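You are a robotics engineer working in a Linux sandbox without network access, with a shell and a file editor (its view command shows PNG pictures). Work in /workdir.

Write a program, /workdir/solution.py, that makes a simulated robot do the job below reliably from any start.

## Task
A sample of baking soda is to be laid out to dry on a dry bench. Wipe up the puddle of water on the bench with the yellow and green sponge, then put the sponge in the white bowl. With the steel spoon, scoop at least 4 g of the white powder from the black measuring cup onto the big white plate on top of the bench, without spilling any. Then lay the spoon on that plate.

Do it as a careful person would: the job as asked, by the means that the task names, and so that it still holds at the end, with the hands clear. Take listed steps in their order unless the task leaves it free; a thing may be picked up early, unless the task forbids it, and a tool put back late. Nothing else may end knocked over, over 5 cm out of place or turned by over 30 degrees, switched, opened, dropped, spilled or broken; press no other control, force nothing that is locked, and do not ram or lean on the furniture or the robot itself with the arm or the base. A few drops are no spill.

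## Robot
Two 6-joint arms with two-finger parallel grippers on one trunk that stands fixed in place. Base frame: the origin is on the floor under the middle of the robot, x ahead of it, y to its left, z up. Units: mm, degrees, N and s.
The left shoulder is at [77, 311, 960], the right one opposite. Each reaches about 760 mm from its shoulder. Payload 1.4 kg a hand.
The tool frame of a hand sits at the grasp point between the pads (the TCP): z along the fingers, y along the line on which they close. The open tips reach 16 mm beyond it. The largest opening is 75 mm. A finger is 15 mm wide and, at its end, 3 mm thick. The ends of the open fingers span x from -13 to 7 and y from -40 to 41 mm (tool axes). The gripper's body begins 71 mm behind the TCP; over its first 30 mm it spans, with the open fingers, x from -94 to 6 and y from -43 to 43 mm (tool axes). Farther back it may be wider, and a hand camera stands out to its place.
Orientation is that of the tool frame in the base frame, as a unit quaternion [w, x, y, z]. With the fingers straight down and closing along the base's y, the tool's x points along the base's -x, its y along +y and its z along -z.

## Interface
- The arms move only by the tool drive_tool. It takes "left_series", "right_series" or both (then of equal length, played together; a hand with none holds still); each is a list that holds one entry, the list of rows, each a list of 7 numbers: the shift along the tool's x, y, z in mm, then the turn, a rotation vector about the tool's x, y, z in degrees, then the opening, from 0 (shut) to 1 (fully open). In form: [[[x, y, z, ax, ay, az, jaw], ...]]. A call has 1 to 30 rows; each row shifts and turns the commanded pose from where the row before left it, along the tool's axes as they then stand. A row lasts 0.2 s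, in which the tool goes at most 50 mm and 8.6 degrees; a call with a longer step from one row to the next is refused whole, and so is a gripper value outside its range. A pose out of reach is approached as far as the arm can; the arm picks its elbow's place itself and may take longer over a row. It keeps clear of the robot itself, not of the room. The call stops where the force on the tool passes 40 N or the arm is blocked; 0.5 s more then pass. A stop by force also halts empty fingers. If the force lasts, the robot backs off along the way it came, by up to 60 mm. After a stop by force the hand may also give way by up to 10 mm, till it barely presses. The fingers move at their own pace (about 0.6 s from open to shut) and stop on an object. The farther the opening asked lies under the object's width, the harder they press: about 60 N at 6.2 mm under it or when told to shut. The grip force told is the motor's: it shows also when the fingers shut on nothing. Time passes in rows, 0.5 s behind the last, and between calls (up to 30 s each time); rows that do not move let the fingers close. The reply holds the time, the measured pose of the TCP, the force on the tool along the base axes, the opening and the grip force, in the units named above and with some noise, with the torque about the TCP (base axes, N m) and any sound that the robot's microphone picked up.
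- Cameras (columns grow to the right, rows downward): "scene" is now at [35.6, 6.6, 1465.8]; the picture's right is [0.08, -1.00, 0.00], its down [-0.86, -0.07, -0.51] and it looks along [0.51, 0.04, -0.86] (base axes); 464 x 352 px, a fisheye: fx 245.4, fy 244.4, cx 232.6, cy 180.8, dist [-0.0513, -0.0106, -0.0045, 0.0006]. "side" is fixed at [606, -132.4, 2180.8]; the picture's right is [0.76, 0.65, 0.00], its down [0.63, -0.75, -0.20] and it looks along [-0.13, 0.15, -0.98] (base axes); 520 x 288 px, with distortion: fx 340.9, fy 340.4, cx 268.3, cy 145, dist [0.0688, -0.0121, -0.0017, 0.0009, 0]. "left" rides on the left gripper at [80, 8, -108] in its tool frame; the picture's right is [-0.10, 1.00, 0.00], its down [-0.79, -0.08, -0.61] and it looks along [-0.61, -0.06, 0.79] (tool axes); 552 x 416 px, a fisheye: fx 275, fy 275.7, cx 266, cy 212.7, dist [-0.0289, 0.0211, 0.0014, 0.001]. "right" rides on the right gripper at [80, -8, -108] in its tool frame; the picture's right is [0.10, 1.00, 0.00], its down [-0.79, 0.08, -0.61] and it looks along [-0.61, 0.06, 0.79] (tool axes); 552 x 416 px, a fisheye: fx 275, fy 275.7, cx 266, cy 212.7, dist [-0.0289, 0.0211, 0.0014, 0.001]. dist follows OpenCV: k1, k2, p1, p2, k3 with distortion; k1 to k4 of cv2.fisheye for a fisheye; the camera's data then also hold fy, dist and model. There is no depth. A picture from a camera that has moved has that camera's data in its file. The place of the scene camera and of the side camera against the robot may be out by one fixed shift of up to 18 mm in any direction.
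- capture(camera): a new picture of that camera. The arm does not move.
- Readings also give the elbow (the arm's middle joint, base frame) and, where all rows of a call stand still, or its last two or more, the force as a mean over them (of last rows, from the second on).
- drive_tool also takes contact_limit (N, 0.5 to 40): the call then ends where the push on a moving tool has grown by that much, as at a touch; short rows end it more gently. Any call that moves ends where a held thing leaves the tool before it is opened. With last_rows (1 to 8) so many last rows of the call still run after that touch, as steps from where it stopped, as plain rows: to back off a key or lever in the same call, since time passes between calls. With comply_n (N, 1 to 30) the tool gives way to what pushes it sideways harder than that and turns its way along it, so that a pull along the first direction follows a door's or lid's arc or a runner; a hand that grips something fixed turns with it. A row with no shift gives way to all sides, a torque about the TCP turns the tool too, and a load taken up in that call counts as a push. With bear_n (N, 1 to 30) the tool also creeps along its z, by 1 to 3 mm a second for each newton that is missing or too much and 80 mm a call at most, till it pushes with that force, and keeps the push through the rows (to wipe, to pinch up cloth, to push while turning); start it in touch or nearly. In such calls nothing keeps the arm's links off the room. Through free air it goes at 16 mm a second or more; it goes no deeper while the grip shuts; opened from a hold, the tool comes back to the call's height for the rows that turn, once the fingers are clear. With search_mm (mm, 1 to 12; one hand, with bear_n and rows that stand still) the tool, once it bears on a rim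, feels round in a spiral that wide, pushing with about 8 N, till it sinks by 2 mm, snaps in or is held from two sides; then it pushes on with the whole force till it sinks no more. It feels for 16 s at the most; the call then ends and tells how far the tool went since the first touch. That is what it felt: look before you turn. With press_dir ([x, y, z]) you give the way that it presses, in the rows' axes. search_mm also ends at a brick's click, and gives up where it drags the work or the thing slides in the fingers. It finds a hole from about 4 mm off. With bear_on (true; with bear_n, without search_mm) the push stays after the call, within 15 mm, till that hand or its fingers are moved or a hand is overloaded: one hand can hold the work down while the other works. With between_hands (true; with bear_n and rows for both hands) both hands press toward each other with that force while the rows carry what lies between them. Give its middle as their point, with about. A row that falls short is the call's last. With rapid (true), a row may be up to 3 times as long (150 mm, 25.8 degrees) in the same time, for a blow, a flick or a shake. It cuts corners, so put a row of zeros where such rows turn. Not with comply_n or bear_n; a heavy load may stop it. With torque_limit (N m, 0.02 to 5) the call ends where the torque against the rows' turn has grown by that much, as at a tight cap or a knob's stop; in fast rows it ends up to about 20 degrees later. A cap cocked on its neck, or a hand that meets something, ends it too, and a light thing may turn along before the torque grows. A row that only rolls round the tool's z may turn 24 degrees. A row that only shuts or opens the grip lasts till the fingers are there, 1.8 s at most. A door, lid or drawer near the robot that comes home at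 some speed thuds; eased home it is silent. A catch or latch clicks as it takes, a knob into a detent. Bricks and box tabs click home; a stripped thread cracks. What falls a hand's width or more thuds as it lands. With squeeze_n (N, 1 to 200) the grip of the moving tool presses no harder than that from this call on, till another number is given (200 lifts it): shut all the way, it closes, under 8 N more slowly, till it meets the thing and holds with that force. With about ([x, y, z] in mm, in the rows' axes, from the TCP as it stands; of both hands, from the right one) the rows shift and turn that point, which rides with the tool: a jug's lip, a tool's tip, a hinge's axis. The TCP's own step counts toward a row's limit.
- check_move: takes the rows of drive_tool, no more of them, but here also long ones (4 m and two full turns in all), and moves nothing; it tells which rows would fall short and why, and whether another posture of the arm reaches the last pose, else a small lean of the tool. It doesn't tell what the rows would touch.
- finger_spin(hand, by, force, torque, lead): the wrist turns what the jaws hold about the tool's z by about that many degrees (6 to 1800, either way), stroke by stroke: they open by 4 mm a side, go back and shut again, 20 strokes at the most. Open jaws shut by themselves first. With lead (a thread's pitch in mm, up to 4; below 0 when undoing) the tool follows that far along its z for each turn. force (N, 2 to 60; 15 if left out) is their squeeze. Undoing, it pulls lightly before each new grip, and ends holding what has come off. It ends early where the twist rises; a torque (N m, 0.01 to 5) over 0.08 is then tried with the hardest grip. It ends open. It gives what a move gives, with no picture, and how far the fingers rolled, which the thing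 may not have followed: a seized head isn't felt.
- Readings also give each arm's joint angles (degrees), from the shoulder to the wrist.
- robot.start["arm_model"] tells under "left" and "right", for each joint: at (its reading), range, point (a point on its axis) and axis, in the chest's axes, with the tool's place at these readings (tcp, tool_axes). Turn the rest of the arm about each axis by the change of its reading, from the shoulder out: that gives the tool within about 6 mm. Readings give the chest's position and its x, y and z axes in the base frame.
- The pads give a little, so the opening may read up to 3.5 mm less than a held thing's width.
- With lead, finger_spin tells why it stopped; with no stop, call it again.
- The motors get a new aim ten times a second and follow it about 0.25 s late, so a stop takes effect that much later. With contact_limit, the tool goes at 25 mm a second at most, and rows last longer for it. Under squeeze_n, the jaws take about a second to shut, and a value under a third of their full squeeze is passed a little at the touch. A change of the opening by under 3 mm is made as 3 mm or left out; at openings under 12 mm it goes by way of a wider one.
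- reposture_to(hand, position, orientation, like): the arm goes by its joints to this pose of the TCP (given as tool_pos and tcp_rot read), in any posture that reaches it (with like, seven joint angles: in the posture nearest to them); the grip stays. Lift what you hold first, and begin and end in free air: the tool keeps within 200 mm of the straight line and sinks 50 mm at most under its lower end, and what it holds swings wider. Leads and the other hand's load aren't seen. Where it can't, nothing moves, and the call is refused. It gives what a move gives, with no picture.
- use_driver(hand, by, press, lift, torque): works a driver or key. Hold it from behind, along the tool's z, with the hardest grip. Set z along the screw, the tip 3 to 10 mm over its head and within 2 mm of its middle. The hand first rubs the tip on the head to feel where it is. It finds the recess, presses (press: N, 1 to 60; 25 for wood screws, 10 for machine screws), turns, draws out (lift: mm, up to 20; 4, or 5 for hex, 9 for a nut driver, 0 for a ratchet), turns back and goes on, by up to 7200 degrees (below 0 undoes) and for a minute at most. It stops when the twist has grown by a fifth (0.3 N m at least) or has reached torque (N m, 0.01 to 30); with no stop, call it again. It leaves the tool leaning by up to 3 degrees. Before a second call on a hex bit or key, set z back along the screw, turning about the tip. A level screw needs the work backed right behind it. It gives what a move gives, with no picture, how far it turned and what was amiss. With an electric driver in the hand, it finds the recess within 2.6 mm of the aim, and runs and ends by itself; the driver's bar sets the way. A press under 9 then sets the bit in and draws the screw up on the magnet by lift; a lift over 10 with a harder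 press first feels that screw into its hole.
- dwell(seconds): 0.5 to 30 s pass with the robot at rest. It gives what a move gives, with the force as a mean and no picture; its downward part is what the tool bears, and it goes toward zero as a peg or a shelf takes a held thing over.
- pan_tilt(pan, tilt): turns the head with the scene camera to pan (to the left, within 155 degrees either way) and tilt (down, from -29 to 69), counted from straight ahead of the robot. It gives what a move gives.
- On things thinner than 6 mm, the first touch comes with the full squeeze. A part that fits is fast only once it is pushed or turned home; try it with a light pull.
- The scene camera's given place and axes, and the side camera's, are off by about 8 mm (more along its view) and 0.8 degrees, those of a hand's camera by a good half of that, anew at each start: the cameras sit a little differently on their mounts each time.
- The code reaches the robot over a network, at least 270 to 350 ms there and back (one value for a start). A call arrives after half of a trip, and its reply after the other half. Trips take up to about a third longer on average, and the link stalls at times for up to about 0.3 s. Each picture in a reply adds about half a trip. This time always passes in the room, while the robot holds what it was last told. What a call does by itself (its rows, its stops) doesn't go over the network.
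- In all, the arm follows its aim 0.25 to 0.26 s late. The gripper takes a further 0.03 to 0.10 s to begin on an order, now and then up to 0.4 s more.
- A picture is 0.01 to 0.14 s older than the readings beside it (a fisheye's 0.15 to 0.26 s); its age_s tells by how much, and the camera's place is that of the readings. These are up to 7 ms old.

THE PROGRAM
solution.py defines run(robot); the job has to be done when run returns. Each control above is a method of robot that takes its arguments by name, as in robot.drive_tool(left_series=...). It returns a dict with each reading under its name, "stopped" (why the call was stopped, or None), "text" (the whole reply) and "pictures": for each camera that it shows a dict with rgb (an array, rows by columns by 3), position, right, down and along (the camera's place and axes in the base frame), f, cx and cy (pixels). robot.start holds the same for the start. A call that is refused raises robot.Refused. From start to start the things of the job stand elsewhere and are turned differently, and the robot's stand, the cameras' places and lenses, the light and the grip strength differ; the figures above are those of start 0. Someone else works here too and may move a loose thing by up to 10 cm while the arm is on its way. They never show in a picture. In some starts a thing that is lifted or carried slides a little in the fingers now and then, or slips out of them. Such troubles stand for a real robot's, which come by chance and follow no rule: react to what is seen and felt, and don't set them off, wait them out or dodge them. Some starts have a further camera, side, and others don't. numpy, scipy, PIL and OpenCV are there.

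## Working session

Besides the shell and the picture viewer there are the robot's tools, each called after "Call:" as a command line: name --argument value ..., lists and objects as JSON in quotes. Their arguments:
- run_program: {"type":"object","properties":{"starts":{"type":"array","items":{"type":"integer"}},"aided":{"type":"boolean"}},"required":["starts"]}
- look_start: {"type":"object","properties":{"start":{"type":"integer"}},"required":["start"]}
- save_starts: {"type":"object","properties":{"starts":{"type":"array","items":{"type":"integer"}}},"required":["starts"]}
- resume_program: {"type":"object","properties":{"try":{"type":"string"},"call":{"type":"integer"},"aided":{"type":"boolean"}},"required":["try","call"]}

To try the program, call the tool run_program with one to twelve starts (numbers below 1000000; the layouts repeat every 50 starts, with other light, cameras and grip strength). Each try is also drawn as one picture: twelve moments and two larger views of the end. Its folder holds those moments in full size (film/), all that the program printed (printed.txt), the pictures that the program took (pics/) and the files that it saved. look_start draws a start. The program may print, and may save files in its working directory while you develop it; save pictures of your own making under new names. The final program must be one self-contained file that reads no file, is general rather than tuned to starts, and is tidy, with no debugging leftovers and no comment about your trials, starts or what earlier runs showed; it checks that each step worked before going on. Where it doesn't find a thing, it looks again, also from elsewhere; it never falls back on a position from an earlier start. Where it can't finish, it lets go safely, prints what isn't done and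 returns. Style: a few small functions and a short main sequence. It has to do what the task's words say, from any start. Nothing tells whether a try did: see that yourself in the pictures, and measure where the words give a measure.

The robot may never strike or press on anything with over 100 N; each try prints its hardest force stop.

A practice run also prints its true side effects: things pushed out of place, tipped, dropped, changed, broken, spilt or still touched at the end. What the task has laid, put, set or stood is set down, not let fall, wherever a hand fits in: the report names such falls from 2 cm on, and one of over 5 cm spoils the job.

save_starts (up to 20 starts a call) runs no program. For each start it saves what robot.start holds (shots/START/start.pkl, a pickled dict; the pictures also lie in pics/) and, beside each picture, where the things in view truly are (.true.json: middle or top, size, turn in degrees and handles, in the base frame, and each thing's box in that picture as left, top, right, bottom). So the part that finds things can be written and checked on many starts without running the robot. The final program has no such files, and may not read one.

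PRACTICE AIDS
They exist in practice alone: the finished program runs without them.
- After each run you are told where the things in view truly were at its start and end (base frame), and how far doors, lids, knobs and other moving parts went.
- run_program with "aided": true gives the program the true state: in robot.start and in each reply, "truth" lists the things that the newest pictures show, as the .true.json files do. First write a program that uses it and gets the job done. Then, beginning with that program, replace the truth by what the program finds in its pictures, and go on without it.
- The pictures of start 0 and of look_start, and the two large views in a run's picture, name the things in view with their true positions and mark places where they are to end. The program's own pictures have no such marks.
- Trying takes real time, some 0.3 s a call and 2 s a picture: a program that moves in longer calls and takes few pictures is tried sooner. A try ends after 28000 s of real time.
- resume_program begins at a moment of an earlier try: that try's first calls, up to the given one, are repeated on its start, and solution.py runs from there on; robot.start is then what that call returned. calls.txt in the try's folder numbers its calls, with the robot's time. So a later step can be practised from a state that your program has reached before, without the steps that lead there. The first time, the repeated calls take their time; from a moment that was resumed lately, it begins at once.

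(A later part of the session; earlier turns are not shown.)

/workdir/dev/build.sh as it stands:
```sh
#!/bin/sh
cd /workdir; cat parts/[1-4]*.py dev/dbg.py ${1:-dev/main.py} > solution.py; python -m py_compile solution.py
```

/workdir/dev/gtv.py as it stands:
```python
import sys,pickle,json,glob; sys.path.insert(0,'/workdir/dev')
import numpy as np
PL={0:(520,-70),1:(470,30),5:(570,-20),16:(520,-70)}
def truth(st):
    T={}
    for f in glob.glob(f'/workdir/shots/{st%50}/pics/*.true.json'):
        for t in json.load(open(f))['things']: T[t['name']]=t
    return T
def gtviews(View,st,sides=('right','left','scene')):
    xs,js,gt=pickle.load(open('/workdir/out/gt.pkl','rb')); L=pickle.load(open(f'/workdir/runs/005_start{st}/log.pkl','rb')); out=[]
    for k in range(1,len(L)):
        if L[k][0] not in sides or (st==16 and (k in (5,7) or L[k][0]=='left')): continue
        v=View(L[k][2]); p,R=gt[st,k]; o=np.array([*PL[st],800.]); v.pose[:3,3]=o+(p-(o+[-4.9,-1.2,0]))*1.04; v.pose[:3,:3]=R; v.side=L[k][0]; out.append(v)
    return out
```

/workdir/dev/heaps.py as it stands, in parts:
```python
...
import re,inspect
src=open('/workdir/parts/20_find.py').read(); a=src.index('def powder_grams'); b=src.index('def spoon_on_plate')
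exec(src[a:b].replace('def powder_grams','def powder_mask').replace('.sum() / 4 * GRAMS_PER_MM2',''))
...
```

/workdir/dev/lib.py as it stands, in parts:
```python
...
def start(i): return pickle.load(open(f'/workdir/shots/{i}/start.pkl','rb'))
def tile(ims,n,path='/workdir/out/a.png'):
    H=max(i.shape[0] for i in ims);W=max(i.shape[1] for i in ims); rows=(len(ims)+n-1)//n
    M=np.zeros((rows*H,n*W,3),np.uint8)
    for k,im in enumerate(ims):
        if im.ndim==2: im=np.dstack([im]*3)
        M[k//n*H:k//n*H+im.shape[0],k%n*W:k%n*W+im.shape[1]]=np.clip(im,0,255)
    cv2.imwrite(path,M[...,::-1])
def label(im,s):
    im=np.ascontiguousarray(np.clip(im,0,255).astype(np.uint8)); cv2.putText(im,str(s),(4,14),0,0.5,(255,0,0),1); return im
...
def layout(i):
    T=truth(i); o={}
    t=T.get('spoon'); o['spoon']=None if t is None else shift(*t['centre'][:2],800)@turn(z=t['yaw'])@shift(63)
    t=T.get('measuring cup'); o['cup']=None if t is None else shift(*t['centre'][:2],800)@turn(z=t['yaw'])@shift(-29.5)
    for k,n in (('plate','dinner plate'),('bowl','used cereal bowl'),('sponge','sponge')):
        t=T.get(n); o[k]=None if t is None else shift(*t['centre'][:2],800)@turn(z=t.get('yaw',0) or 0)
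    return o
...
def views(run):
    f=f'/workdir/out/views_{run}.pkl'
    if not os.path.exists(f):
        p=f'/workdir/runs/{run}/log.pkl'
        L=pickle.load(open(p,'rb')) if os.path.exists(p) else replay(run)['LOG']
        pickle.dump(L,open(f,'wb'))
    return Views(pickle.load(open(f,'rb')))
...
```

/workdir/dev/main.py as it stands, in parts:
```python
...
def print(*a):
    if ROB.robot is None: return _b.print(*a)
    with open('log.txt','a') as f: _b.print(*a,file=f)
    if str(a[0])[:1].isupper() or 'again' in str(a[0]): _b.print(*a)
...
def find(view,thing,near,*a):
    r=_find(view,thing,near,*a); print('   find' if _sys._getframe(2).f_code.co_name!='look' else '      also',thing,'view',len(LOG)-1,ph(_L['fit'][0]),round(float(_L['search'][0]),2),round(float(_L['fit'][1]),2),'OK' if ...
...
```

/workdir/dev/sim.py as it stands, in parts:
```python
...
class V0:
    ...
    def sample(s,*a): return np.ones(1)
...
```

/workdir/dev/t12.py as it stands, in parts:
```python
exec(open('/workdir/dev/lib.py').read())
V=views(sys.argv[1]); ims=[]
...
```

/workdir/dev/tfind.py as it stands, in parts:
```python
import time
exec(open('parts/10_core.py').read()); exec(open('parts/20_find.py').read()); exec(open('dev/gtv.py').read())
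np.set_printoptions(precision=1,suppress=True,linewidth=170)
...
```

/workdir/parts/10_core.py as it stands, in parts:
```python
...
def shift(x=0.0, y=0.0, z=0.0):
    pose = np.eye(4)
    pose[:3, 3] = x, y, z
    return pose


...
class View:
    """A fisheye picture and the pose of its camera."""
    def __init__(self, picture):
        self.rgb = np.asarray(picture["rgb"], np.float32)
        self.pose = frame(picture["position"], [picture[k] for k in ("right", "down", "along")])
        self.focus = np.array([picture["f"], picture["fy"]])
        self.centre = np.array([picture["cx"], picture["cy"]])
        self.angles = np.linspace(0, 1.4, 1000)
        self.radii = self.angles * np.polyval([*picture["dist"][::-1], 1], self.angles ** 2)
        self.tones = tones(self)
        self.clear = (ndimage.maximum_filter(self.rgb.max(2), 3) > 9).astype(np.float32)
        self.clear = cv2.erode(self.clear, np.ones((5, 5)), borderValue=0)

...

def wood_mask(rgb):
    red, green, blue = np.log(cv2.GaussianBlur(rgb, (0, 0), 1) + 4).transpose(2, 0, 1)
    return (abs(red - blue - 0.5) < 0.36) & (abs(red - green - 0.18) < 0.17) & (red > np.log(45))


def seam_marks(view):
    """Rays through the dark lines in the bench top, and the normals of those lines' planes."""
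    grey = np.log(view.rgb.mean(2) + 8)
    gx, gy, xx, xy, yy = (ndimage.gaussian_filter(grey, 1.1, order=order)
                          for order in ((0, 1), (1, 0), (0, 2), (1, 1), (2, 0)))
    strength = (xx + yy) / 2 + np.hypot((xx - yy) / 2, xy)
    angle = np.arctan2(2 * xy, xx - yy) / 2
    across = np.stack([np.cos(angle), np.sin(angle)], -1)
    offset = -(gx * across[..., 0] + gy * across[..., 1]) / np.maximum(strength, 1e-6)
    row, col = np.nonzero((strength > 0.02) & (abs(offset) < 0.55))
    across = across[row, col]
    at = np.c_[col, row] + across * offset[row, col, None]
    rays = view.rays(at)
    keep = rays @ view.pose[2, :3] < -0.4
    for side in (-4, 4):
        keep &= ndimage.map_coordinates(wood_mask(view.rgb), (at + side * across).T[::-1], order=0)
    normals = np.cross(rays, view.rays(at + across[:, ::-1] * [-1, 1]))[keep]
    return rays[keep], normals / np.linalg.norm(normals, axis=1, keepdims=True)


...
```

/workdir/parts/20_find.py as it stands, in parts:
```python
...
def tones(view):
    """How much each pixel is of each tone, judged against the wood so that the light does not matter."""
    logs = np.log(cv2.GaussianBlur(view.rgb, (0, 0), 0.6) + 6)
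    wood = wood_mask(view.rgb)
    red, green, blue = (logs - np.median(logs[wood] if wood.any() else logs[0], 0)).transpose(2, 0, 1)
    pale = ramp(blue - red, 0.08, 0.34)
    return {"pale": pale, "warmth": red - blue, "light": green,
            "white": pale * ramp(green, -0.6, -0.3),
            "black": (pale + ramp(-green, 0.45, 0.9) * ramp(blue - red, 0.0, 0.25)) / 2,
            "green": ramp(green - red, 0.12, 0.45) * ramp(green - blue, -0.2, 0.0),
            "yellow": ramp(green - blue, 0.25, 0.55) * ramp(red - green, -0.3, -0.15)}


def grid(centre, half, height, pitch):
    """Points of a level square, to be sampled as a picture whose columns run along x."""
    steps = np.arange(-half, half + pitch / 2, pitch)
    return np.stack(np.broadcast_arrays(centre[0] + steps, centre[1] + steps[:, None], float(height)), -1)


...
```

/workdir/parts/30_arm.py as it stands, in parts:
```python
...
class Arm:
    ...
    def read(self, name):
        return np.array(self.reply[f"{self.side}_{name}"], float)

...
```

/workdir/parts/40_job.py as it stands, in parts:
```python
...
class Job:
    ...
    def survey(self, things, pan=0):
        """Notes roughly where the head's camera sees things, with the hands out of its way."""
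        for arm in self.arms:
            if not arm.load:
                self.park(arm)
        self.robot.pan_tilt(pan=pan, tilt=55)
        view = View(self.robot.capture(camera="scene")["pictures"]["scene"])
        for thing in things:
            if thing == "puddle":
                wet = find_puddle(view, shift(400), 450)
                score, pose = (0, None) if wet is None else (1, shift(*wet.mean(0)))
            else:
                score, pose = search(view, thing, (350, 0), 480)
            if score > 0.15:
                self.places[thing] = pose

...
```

View /workdir/out/a.png

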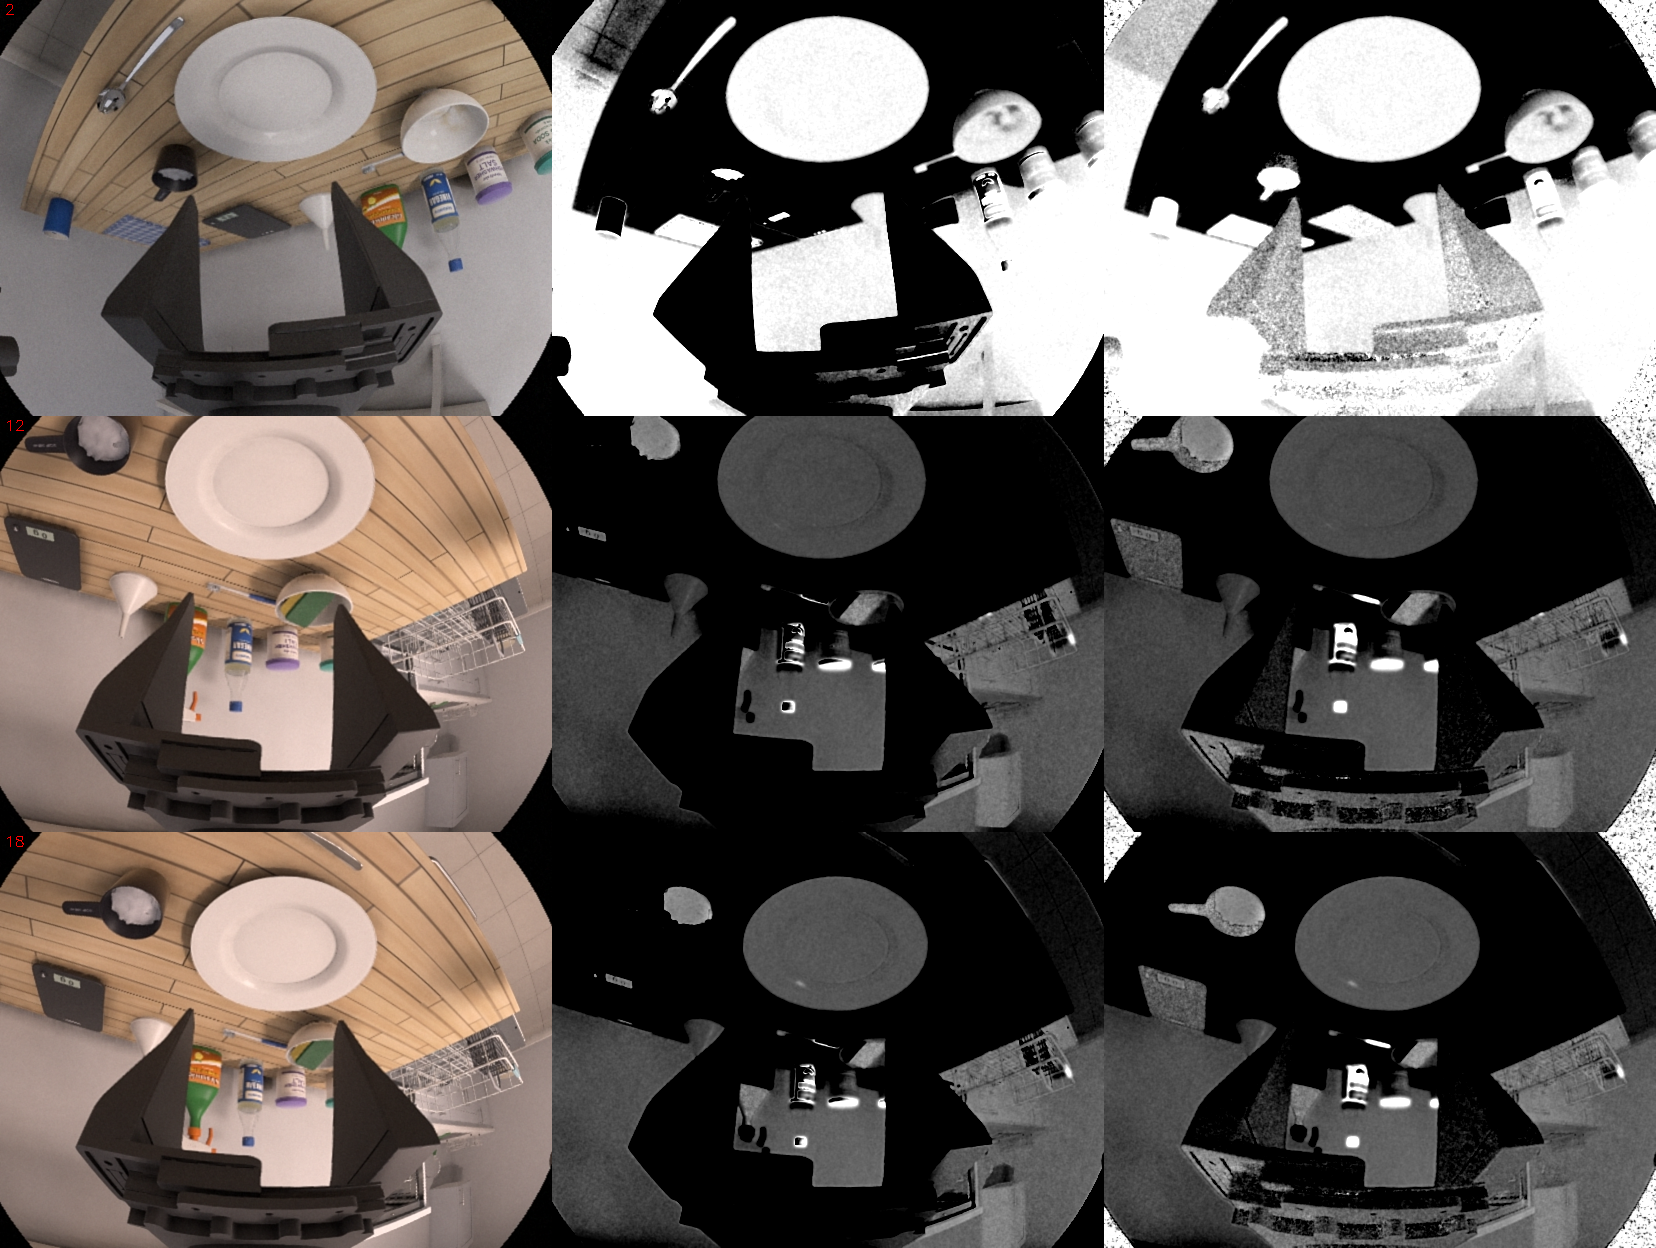

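```bash
cd /workdir && ls runs | tr '\n' ' ' && du -sh runs out && cat > dev/t13.py <<'EOF'
exec(open('/workdir/dev/lib.py').read())
rows=[]
for i in range(50):
    s=start(i); o=layout(i)
    for c in ('scene','left','right'):
        v=View(s['pictures'][c]); L=np.log(cv2.GaussianBlur(v.rgb,(0,0),1)+4)
        w=wood_mask(v.rgb); warm=L[...,0]-L[...,2]; rg=L[...,0]-L[...,1]
        # true wood: bench samples
        P=grid((430,0),600,800,6); ok=(P[...,0]>o['plate'][0,3]-200)&(P[...,0]<o['plate'][0,3]+150)&(np.linalg.norm(P[...,:2]-o['plate'][:2,3],axis=-1)>160)&(v.sample(P,v.clear)>.9)&(v.sample(P,L[...,0].astype(np.float32))>np.log(60))
        ww=np.median(v.sample(P,warm)[ok]); wg=np.median(v.sample(P,rg)[ok])
        Q=grid(o['plate'][:2,3],70,810,4); okq=(v.sample(Q,v.clear)>.9)&(v.sample(Q,L[...,0].astype(np.float32))>np.log(80))
        pw=np.median(v.sample(Q,warm)[okq]) if okq.sum()>100 else np.nan
        edge=np.percentile(np.where(w,warm,0),97)
        rows.append((i,'slr'.index(c[0]),ww,wg,pw,np.median(warm[w]),edge,w.mean()))
R=np.array(rows); np.set_printoptions(precision=2)
for c in range(3):
    r=R[R[:,1]==c]; print('cam',c)
    for n,x in (('wood',r[:,2]),('rg',r[:,3]),('plate',r[:,4]),('wood-plate',r[:,2]-r[:,4]),('old-wood',r[:,5]-r[:,2]),('edge-wood',r[:,6]-r[:,2]),('share',r[:,7])): print('  ',n,np.nanpercentile(x,[0,5,25,50,75,95,100]))
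EOF
python dev/t13.py
```

```text
004_start0 005_start0 005_start1 005_start16 005_start5 006_start1 006_start5 007_start1 007_start5 008_start1 009_start1 010_start1 011_start1 012_start1 013_start0 014_start50 014_start52 014_start57 014_start65 015_start50 016_start50 017_start1 018_start1 019_start50 020_start50 021_start50 022_start52 022_start57 022_start65 022_start73 022_start89 022_start94 023_start65 024_start52 025_start57 026_start103 026_start111 027_start104 027_start106 027_start108 027_start109 027_start110 027_start112 027_start113 027_start114 027_start117 027_start118 027_start119 027_start120 028_start104 029_start112 030_start104 031_start104 031_start112 031_start113 972M	runs
441M	out
cam 0
   wood [-0.07  0.16  0.23  0.29  0.33  0.36  0.37]
   rg [-0.03  0.04  0.08  0.11  0.12  0.14  0.15]
   plate [-0.12 -0.09 -0.04 -0.01  0.03  0.05  0.07]
   wood-plate [-0.01  0.19  0.27  0.29  0.31  0.32  0.33]
   old-wood [-0.1   0.01  0.02  0.03  0.04  0.1   0.29]
   edge-wood [0.03 0.04 0.05 0.06 0.07 0.12 0.32]
   share [0.09 0.11 0.14 0.16 0.17 0.18 0.3 ]
cam 1
   wood [0.14 0.21 0.25 0.28 0.33 0.35 0.39]
   rg [0.04 0.07 0.09 0.11 0.12 0.14 0.15]
   plate [-0.11 -0.08 -0.02  0.    0.03  0.07  0.09]
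   wood-plate [0.23 0.25 0.27 0.29 0.3  0.31 0.32]
   old-wood [-0.2  -0.    0.01  0.01  0.02  0.04  0.05]
   edge-wood [0.04 0.05 0.06 0.06 0.07 0.09 0.1 ]
   share [0.15 0.19 0.21 0.24 0.26 0.36 0.44]
cam 2
   wood [0.17 0.23 0.28 0.32 0.34 0.38 0.39]
   rg [0.04 0.07 0.1  0.12 0.14 0.15 0.17]
   plate [-0.08 -0.07 -0.02  0.01  0.03  0.06  0.09]
   wood-plate [0.22 0.26 0.3  0.31 0.32 0.33 0.34]
   old-wood [-0.01  0.    0.01  0.01  0.02  0.04  0.08]
   edge-wood [0.04 0.05 0.06 0.06 0.07 0.1  0.13]
   share [0.23 0.25 0.29 0.34 0.37 0.44 0.5 ]
```

```bash
cd /workdir && cat > dev/t14.py <<'EOF'
exec(open('/workdir/dev/lib.py').read())
np.set_printoptions(precision=2,linewidth=220)
for run in ['031_start104','031_start112','031_start113','027_start106','027_start110','027_start118']:
    L=views(run).L
    for side in('left','right'):
        out=[]
        for d in L:
            if d['side']!=side: continue
            rgb=d['rgb'].astype(np.float32); l=np.log(cv2.GaussianBlur(rgb,(0,0),1)+4); warm=l[...,0]-l[...,2]; rg=l[...,0]-l[...,1]
            w=(abs(warm-.35)<.35)&(abs(rg-.15)<.17)&(l[...,0]>np.log(45))
            edge=np.percentile(np.where(w,warm,0),97); m=w&(abs(warm-edge+.03)<.16)
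            out.append((edge,np.median(warm[m]),np.median(rg[m]),np.median(l[...,1][m]),m.mean()))
        out=np.array(out).T; print(run,side); print((out*100).round().astype(int))
EOF
python dev/t14.py
```

```text
031_start104 left
[[ 37  37  37  37  37  38  40  40  38  38  37]
 [ 29  34  33  29  31  32  29  29  33  33  33]
 [ 11  13  12  11  12  12  10  10  12  12  12]
 [517 490 499 508 511 498 520 520 496 492 495]
 [ 42  29  35  51  44  39  40  38  24  25  33]]
031_start104 right
[[ 38  38  38  38  37  38  38  39  40  39  40  38]
 [ 33  33  34  34  33  33  33  33  35  34  35  33]
 [ 14  13  14  14  14  14  14  14  14  14  14  13]
 [487 493 490 468 492 484 491 496 491 501 493 494]
 [ 37  27  43  27  27  27  47  56  45  44  41  30]]
031_start112 left
[[ 39  43  42  42  42  42  42  43  43  38  43]
 [ 36  38  38  37  35  35  35  35  35  33  37]
 [ 15  17  16  16  14  15  14  14  14  15  16]
 [487 477 496 487 501 504 502 506 502 457 476]
 [ 18  27  30  28  45  45  48  41  40  16  29]]
031_start112 right
[[ 56  55  55  55  56  56  56  55  55  56  56  55  55]
 [ 51  50  50  50  51  51  51  51  50  52  52  51  50]
 [ 25  24  25  25  25  25  25  25  24  26  26  25  24]
 [479 498 493 493 499 489 484 497 494 491 488 491 498]
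 [ 25  27  26  26  33  39  27  31  27  30  36  21  25]]
031_start113 left
[[ 20  24  23  23  24  25  26  25  31  24]
 [ 16  20  19  15  17  18  15  15  19  19]
 [  5   7   6   5   5   6   5   5   6   6]
 [527 502 515 534 527 514 530 538 513 513]
 [ 19  26  30  47  41  38  38  37  15  28]]
031_start113 right
[[ 34  33  35  35  33  33  35  35  35  34  34  35  33]
 [ 30  29  30  30  28  28  31  30  30  30  30  30  28]
 [ 13  13  14  14  13  13  14  14  13  13  13  13  13]
 [507 515 511 509 489 476 504 510 517 516 508 516 510]
 [ 25  25  41  32  26  26  44  53  53  38  32  32  26]]
027_start106 left
[[ 37  39  39  39  38  39  39  38  39]
 [ 33  35  35  31  33  32  31  34  35]
 [ 13  14  13  12  13  12  11  13  13]
 [500 491 499 517 516 504 521 498 493]
 [ 21  29  30  49  40  37  38  22  29]]
027_start106 right
[[ 41  40  41  40  39  40  41  42  41  42  40]
 [ 36  35  36  35  34  36  36  37  37  37  35]
 [ 13  12  13  13  12  13  13  13  13  13  12]
 [488 498 490 493 474 499 490 494 502 500 495]
 [ 32  27  46  36  31  42  53  42  39  33  30]]
027_start110 left
[[ 32  35  34  34  35  36  36  33  35  36  34  34]
 [ 27  31  30  27  29  30  26  29  29  29  30  30]
 [ 10  12  11  10  11  11   9  10  11  11  11  11]
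 [508 490 503 525 512 521 524 517 514 511 500 502]
 [ 22  27  33  49  44  43  42  21  24  26  21  37]]
027_start110 right
[[ 41  41  43  42  43  42  42  44  43  43  41]
 [ 36  37  37  37  37  37  36  38  38  38  36]
 [ 15  15  16  16  16  16  15  16  16  16  15]
 [502 498 492 484 496 498 503 496 500 508 496]
 [ 29  27  49  29  29  42  52  45  42  37  30]]
027_start118 left
[[ 40  42  42  42  42  43  43  40  42]
 [ 35  38  37  34  36  37  34  36  37]
 [ 12  14  13  12  12  12  11  13  13]
 [500 483 495 508 509 495 515 490 491]
 [ 23  27  29  49  42  47  41  20  27]]
027_start118 right
[[ 38  37  38  38  38  38  38  39  39  39  37]
 [ 33  33  34  33  33  33  33  34  34  35  33]
 [ 13  13  13  13  13  13  13  13  13  14  13]
 [499 507 500 501 476 505 506 507 516 505 500]
 [ 30  27  44  38  29  44  54  44  42  37  31]]
```

```bash
cd /workdir && python - <<'EOF'
p='parts/10_core.py'; s=open(p).read()
old=s[s.index("def wood_mask(rgb):"):s.index("def seam_marks(view):")]
new='''def wood_mask(rgb):
    """The bench top: under any colour cast it is the warmest broad surface that is neither green nor yellow."""
    red, green, blue = np.log(cv2.GaussianBlur(rgb, (0, 0), 1) + 4).transpose(2, 0, 1)
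    warmth = np.where((abs(2 * green - red - blue - 0.06) < 0.2) & (red > np.log(45)), red - blue, -1)
    return abs(warmth - np.percentile(warmth, 97) + 0.04) < 0.17


'''
s=s.replace(old,new)
s=s.replace("        self.tones = tones(self)\n","        self.wood = wood_mask(self.rgb)\n        self.tones = tones(self)\n")
s=s.replace("ndimage.map_coordinates(wood_mask(view.rgb), ","ndimage.map_coordinates(view.wood, ")
open(p,'w').write(s)
p='parts/20_find.py'; s=open(p).read()
s=s.replace('''    wood = wood_mask(view.rgb)
    red, green, blue = (logs - np.median(logs[wood] if wood.any() else logs[0], 0)).transpose(2, 0, 1)
''','''    red, green, blue = (logs - np.median(logs[view.wood], 0)).transpose(2, 0, 1)
''')
open(p,'w').write(s)
EOF
cat > dev/t15.py <<'EOF'
exec(open('/workdir/dev/lib.py').read())
np.set_printoptions(precision=2,linewidth=220)
def old(rgb):
    red, green, blue = np.log(cv2.GaussianBlur(rgb, (0, 0), 1) + 4).transpose(2, 0, 1)
    return (abs(red - blue - 0.5) < 0.36) & (abs(red - green - 0.18) < 0.17) & (red > np.log(45))
def cmp(name,rgb):
    rgb=rgb.astype(np.float32); L=np.log(cv2.GaussianBlur(rgb,(0,0),.6)+6); a,b=old(rgb),wood_mask(rgb); d=np.median(L[b],0)-np.median(L[a],0)
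    R.append((d[0]-d[2],d[0]-d[1],d[1],a.mean(),b.mean()))
    if abs(d[0]-d[2])>.03 or abs(d[1])>.12: print(name,np.array(R[-1])); ims.append(label(cv2.resize(np.where(b[...,None],rgb,rgb*.3),(276,208)),name))
R=[];ims=[]
for i in range(50):
    for c in('scene','left','right'): cmp(f'{i}{c}',start(i)['pictures'][c]['rgb'])
for run in sorted(os.listdir('/workdir/runs')):
    if run[:3] in('022','026','027','031'):
        for k,d in enumerate(views(run).L): cmp(f'{run}:{k}',d['rgb'])
print(np.percentile(R,[0,1,10,50,90,99,100],axis=0),len(R)); tile(ims[:30],6)
EOF
python dev/t15.py
```

```text
1left [-0.04 -0.03  0.06  0.35  0.43]
4left [-0.03 -0.02  0.03  0.34  0.4 ]
5left [0.14 0.05 0.03 0.44 0.19]
6scene [ 0.13  0.06 -0.04  0.3   0.16]
26left [0.16 0.07 0.04 0.38 0.23]
41scene [-0.04 -0.01 -0.01  0.09  0.1 ]
022_start57:9 [0.04 0.01 0.1  0.22 0.15]
026_start103:7 [-0.03  0.   -0.01  0.44  0.41]
026_start103:8 [-0.08  0.01  0.01  0.27  0.21]
026_start103:9 [-0.07  0.   -0.02  0.28  0.21]
026_start111:7 [-0.03 -0.   -0.01  0.42  0.4 ]
026_start111:8 [-0.1  -0.01 -0.12  0.18  0.21]
027_start104:10 [-0.05  0.01 -0.02  0.29  0.25]
027_start106:8 [-0.05  0.   -0.01  0.29  0.24]
027_start108:7 [-0.03 -0.   -0.01  0.46  0.43]
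027_start108:8 [-0.08  0.   -0.04  0.29  0.26]
027_start109:7 [-0.04  0.   -0.02  0.44  0.41]
027_start109:8 [-0.19 -0.01 -0.09  0.23  0.2 ]
027_start109:9 [-0.04  0.    0.01  0.35  0.29]
027_start109:10 [-0.17 -0.02 -0.07  0.22  0.19]
027_start110:7 [-0.03 -0.   -0.01  0.45  0.42]
027_start110:8 [-0.06 -0.   -0.02  0.23  0.22]
027_start110:9 [-0.08  0.   -0.04  0.28  0.25]
027_start110:10 [-0.05  0.   -0.03  0.3   0.28]
027_start110:11 [-0.06  0.   -0.05  0.25  0.25]
027_start112:1 [0.13 0.03 0.13 0.82 0.26]
027_start112:9 [0.07 0.04 0.01 0.21 0.16]
027_start112:10 [-0.06  0.    0.03  0.36  0.28]
027_start112:11 [-0.03 -0.    0.02  0.48  0.4 ]
027_start112:12 [-0.05 -0.    0.02  0.43  0.35]
027_start112:14 [-0.05  0.01 -0.02  0.35  0.31]
027_start112:17 [-0.03  0.   -0.    0.43  0.37]
027_start112:18 [-0.04  0.   -0.01  0.33  0.28]
027_start112:19 [-0.03  0.   -0.01  0.43  0.38]
027_start112:20 [-0.05  0.    0.03  0.36  0.28]
027_start112:22 [-0.05  0.01  0.03  0.37  0.29]
027_start112:24 [-0.04  0.    0.02  0.39  0.32]
027_start113:4 [-0.05 -0.02  0.12  0.28  0.48]
027_start113:5 [-0.05 -0.03  0.09  0.28  0.42]
027_start113:6 [-0.04 -0.02  0.01  0.28  0.4 ]
027_start114:8 [-0.12 -0.01 -0.07  0.2   0.2 ]
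027_start117:8 [-0.04 -0.   -0.02  0.29  0.26]
027_start118:7 [-0.04  0.   -0.01  0.46  0.42]
027_start118:8 [-0.08  0.01 -0.04  0.3   0.23]
027_start119:8 [-0.11 -0.   -0.05  0.24  0.22]
027_start120:8 [-0.06  0.01  0.01  0.3   0.23]
031_start104:9 [-0.06  0.01 -0.03  0.28  0.24]
031_start104:10 [-0.05  0.01 -0.02  0.3   0.26]
031_start112:1 [0.13 0.03 0.13 0.82 0.26]
031_start112:12 [0.18 0.07 0.02 0.86 0.29]
031_start112:13 [0.18 0.07 0.02 0.84 0.27]
031_start112:14 [0.18 0.07 0.01 0.84 0.28]
031_start112:15 [0.15 0.07 0.06 0.83 0.33]
031_start112:16 [0.11 0.06 0.02 0.83 0.39]
031_start112:17 [0.19 0.08 0.04 0.79 0.27]
031_start112:18 [0.17 0.07 0.02 0.86 0.32]
031_start112:19 [0.18 0.07 0.01 0.84 0.28]
031_start112:20 [0.18 0.08 0.07 0.85 0.3 ]
031_start112:21 [0.12 0.07 0.   0.86 0.36]
031_start112:22 [0.22 0.09 0.05 0.79 0.22]
031_start112:23 [0.17 0.06 0.04 0.83 0.26]
031_start113:4 [-0.06 -0.02  0.13  0.27  0.48]
031_start113:5 [-0.05 -0.03  0.09  0.28  0.42]
031_start113:6 [-0.04 -0.01  0.01  0.29  0.41]
031_start113:7 [-0.05 -0.01  0.13  0.21  0.38]
031_start113:8 [-0.06 -0.01  0.11  0.23  0.38]
031_start113:9 [-0.1  -0.01 -0.07  0.17  0.2 ]
[[-0.19 -0.03 -0.12  0.08  0.09]
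 [-0.08 -0.02 -0.05  0.12  0.13]
 [-0.02 -0.   -0.01  0.19  0.18]
 [-0.   -0.    0.    0.33  0.32]
 [ 0.    0.    0.02  0.48  0.46]
 [ 0.18  0.07  0.1   0.84  0.55]
 [ 0.22  0.09  0.13  0.86  0.6 ]] 608
```

View /workdir/out/a.png

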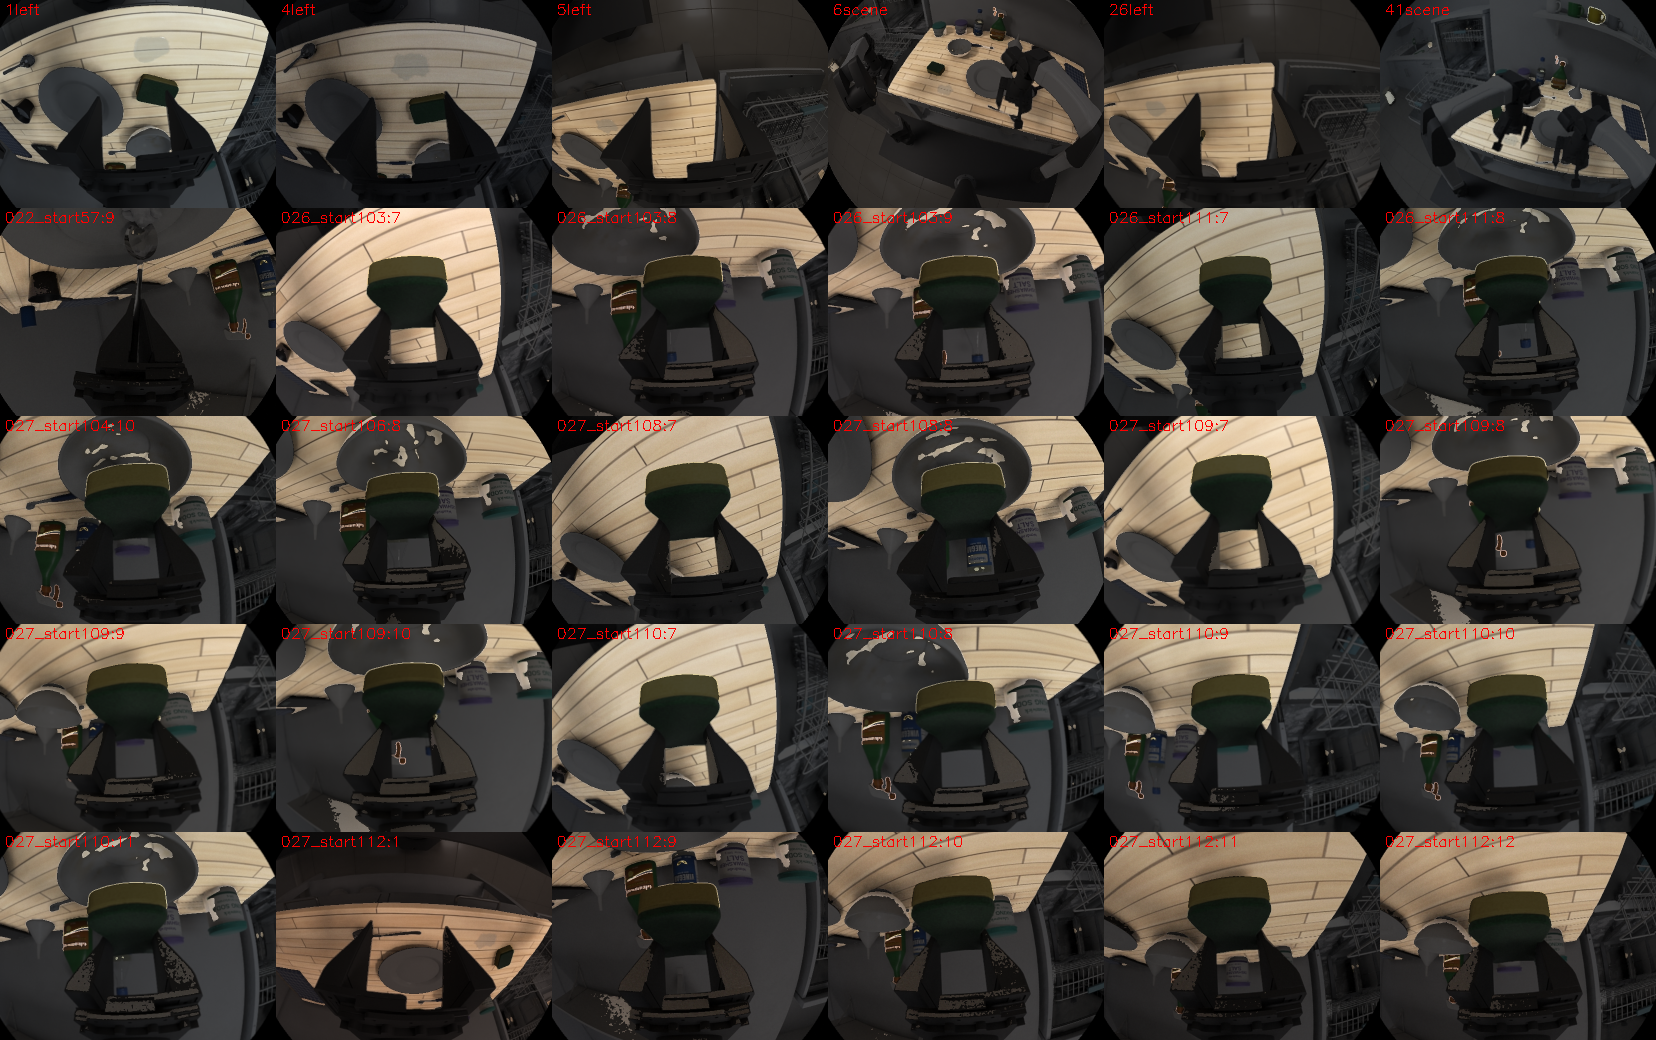

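```bash
cd /workdir && cat > dev/reg.py <<'EOF'
exec(open('/workdir/dev/lib.py').read())
import re
_fit=fit_outline; _search=search; _L={}
def fit_outline(*a,**k):
    r=_fit(*a,**k); _L['fit']=r; return r
def search(*a,**k):
    r=_search(*a,**k); _L['search']=r; return r
S={}
for run in sorted(os.path.basename(r) for a in sys.argv[2:] for r in glob.glob('/workdir/runs/'+a+'*')):
    if not os.path.exists(f'/workdir/runs/{run}/log.txt') or run=='027_start112': continue
    V=views(run); log=open(f'/workdir/runs/{run}/log.txt').read()
    for t,k,x,y,sc,sh,ok in re.findall(r'find (\w+) view (\d+) \[\s*(\S+)\s+(\S+).*\] (\S+) (\S+) (\w+)',log):
        if t not in sys.argv[1]: continue
        r=find(V[int(k)],t,shift(float(x),float(y),800)); n=_L['search'][0],_L['fit'][1]
        d=None if r is None else round(np.hypot(r[0,3]-float(x),r[1,3]-float(y)),1)
        if r is not None: S.setdefault(t,[]).append((*n,d))
        if (r is not None)!=(ok=='OK') or (r is not None and (d>2.5 or n[0]<.35 or n[1]<.7)): print(run,t,k,'old',sc,sh,ok,'new',np.round(n[0],2),np.round(n[1],2),d)
np.set_printoptions(precision=2)
for t in S: print(t,len(S[t]),*np.percentile(S[t],[0,10,50,100],axis=0).T)
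EOF
python dev/reg.py bowl,sponge,spoon 026 027 031 > out/r1.txt & python dev/reg.py plate,cup 026 027 031; wait; cat out/r1.txt
```

```text
031_start112 plate 12 old 0.24 0.0 NONE new 0.86 1.0 3.6
031_start112 plate 13 old 0.23 0.0 NONE new 0.84 1.0 3.7
031_start112 plate 14 old 0.23 0.0 NONE new 0.84 1.0 4.0
031_start112 plate 19 old 0.24 0.0 NONE new 0.85 1.0 2.9
031_start112 plate 22 old 0.03 0.0 NONE new 0.3 1.0 168.2
031_start112 plate 23 old 0.24 0.0 NONE new 0.82 1.0 3.6
plate 80 [0.3  0.77 0.85 0.94] [1. 1. 1. 1.] [  0.    0.    0.  168.2]
cup 29 [0.64 0.68 0.7  0.74] [0.94 0.97 0.99 1.  ] [0.  0.  0.  0.1]
027_start109 bowl 3 old 0.54 0.69 OK new 0.54 0.69 0.0
027_start109 bowl 9 old 0.39 0.71 OK new 0.38 0.64 0.2
027_start109 bowl 10 old 0.56 0.81 OK new 0.28 0.97 1.3
031_start112 bowl 3 old 0.55 0.66 OK new 0.57 0.66 0.0
031_start112 bowl 10 old 0.29 0.8 OK new 0.3 0.8 0.1
bowl 37 [0.28 0.42 0.57 0.76] [0.64 0.74 0.95 1.  ] [0.  0.  0.1 1.3]
sponge 33 [0.81 0.83 0.86 0.95] [0.75 0.86 1.   1.  ] [0.  0.  0.  0.1]
spoon 35 [0.42 0.46 0.67 0.77] [0.78 0.86 0.95 1.  ] [0.  0.  0.  0.1]
```

```bash
cd /workdir && dev/build.sh
```

```text
(no output)
```

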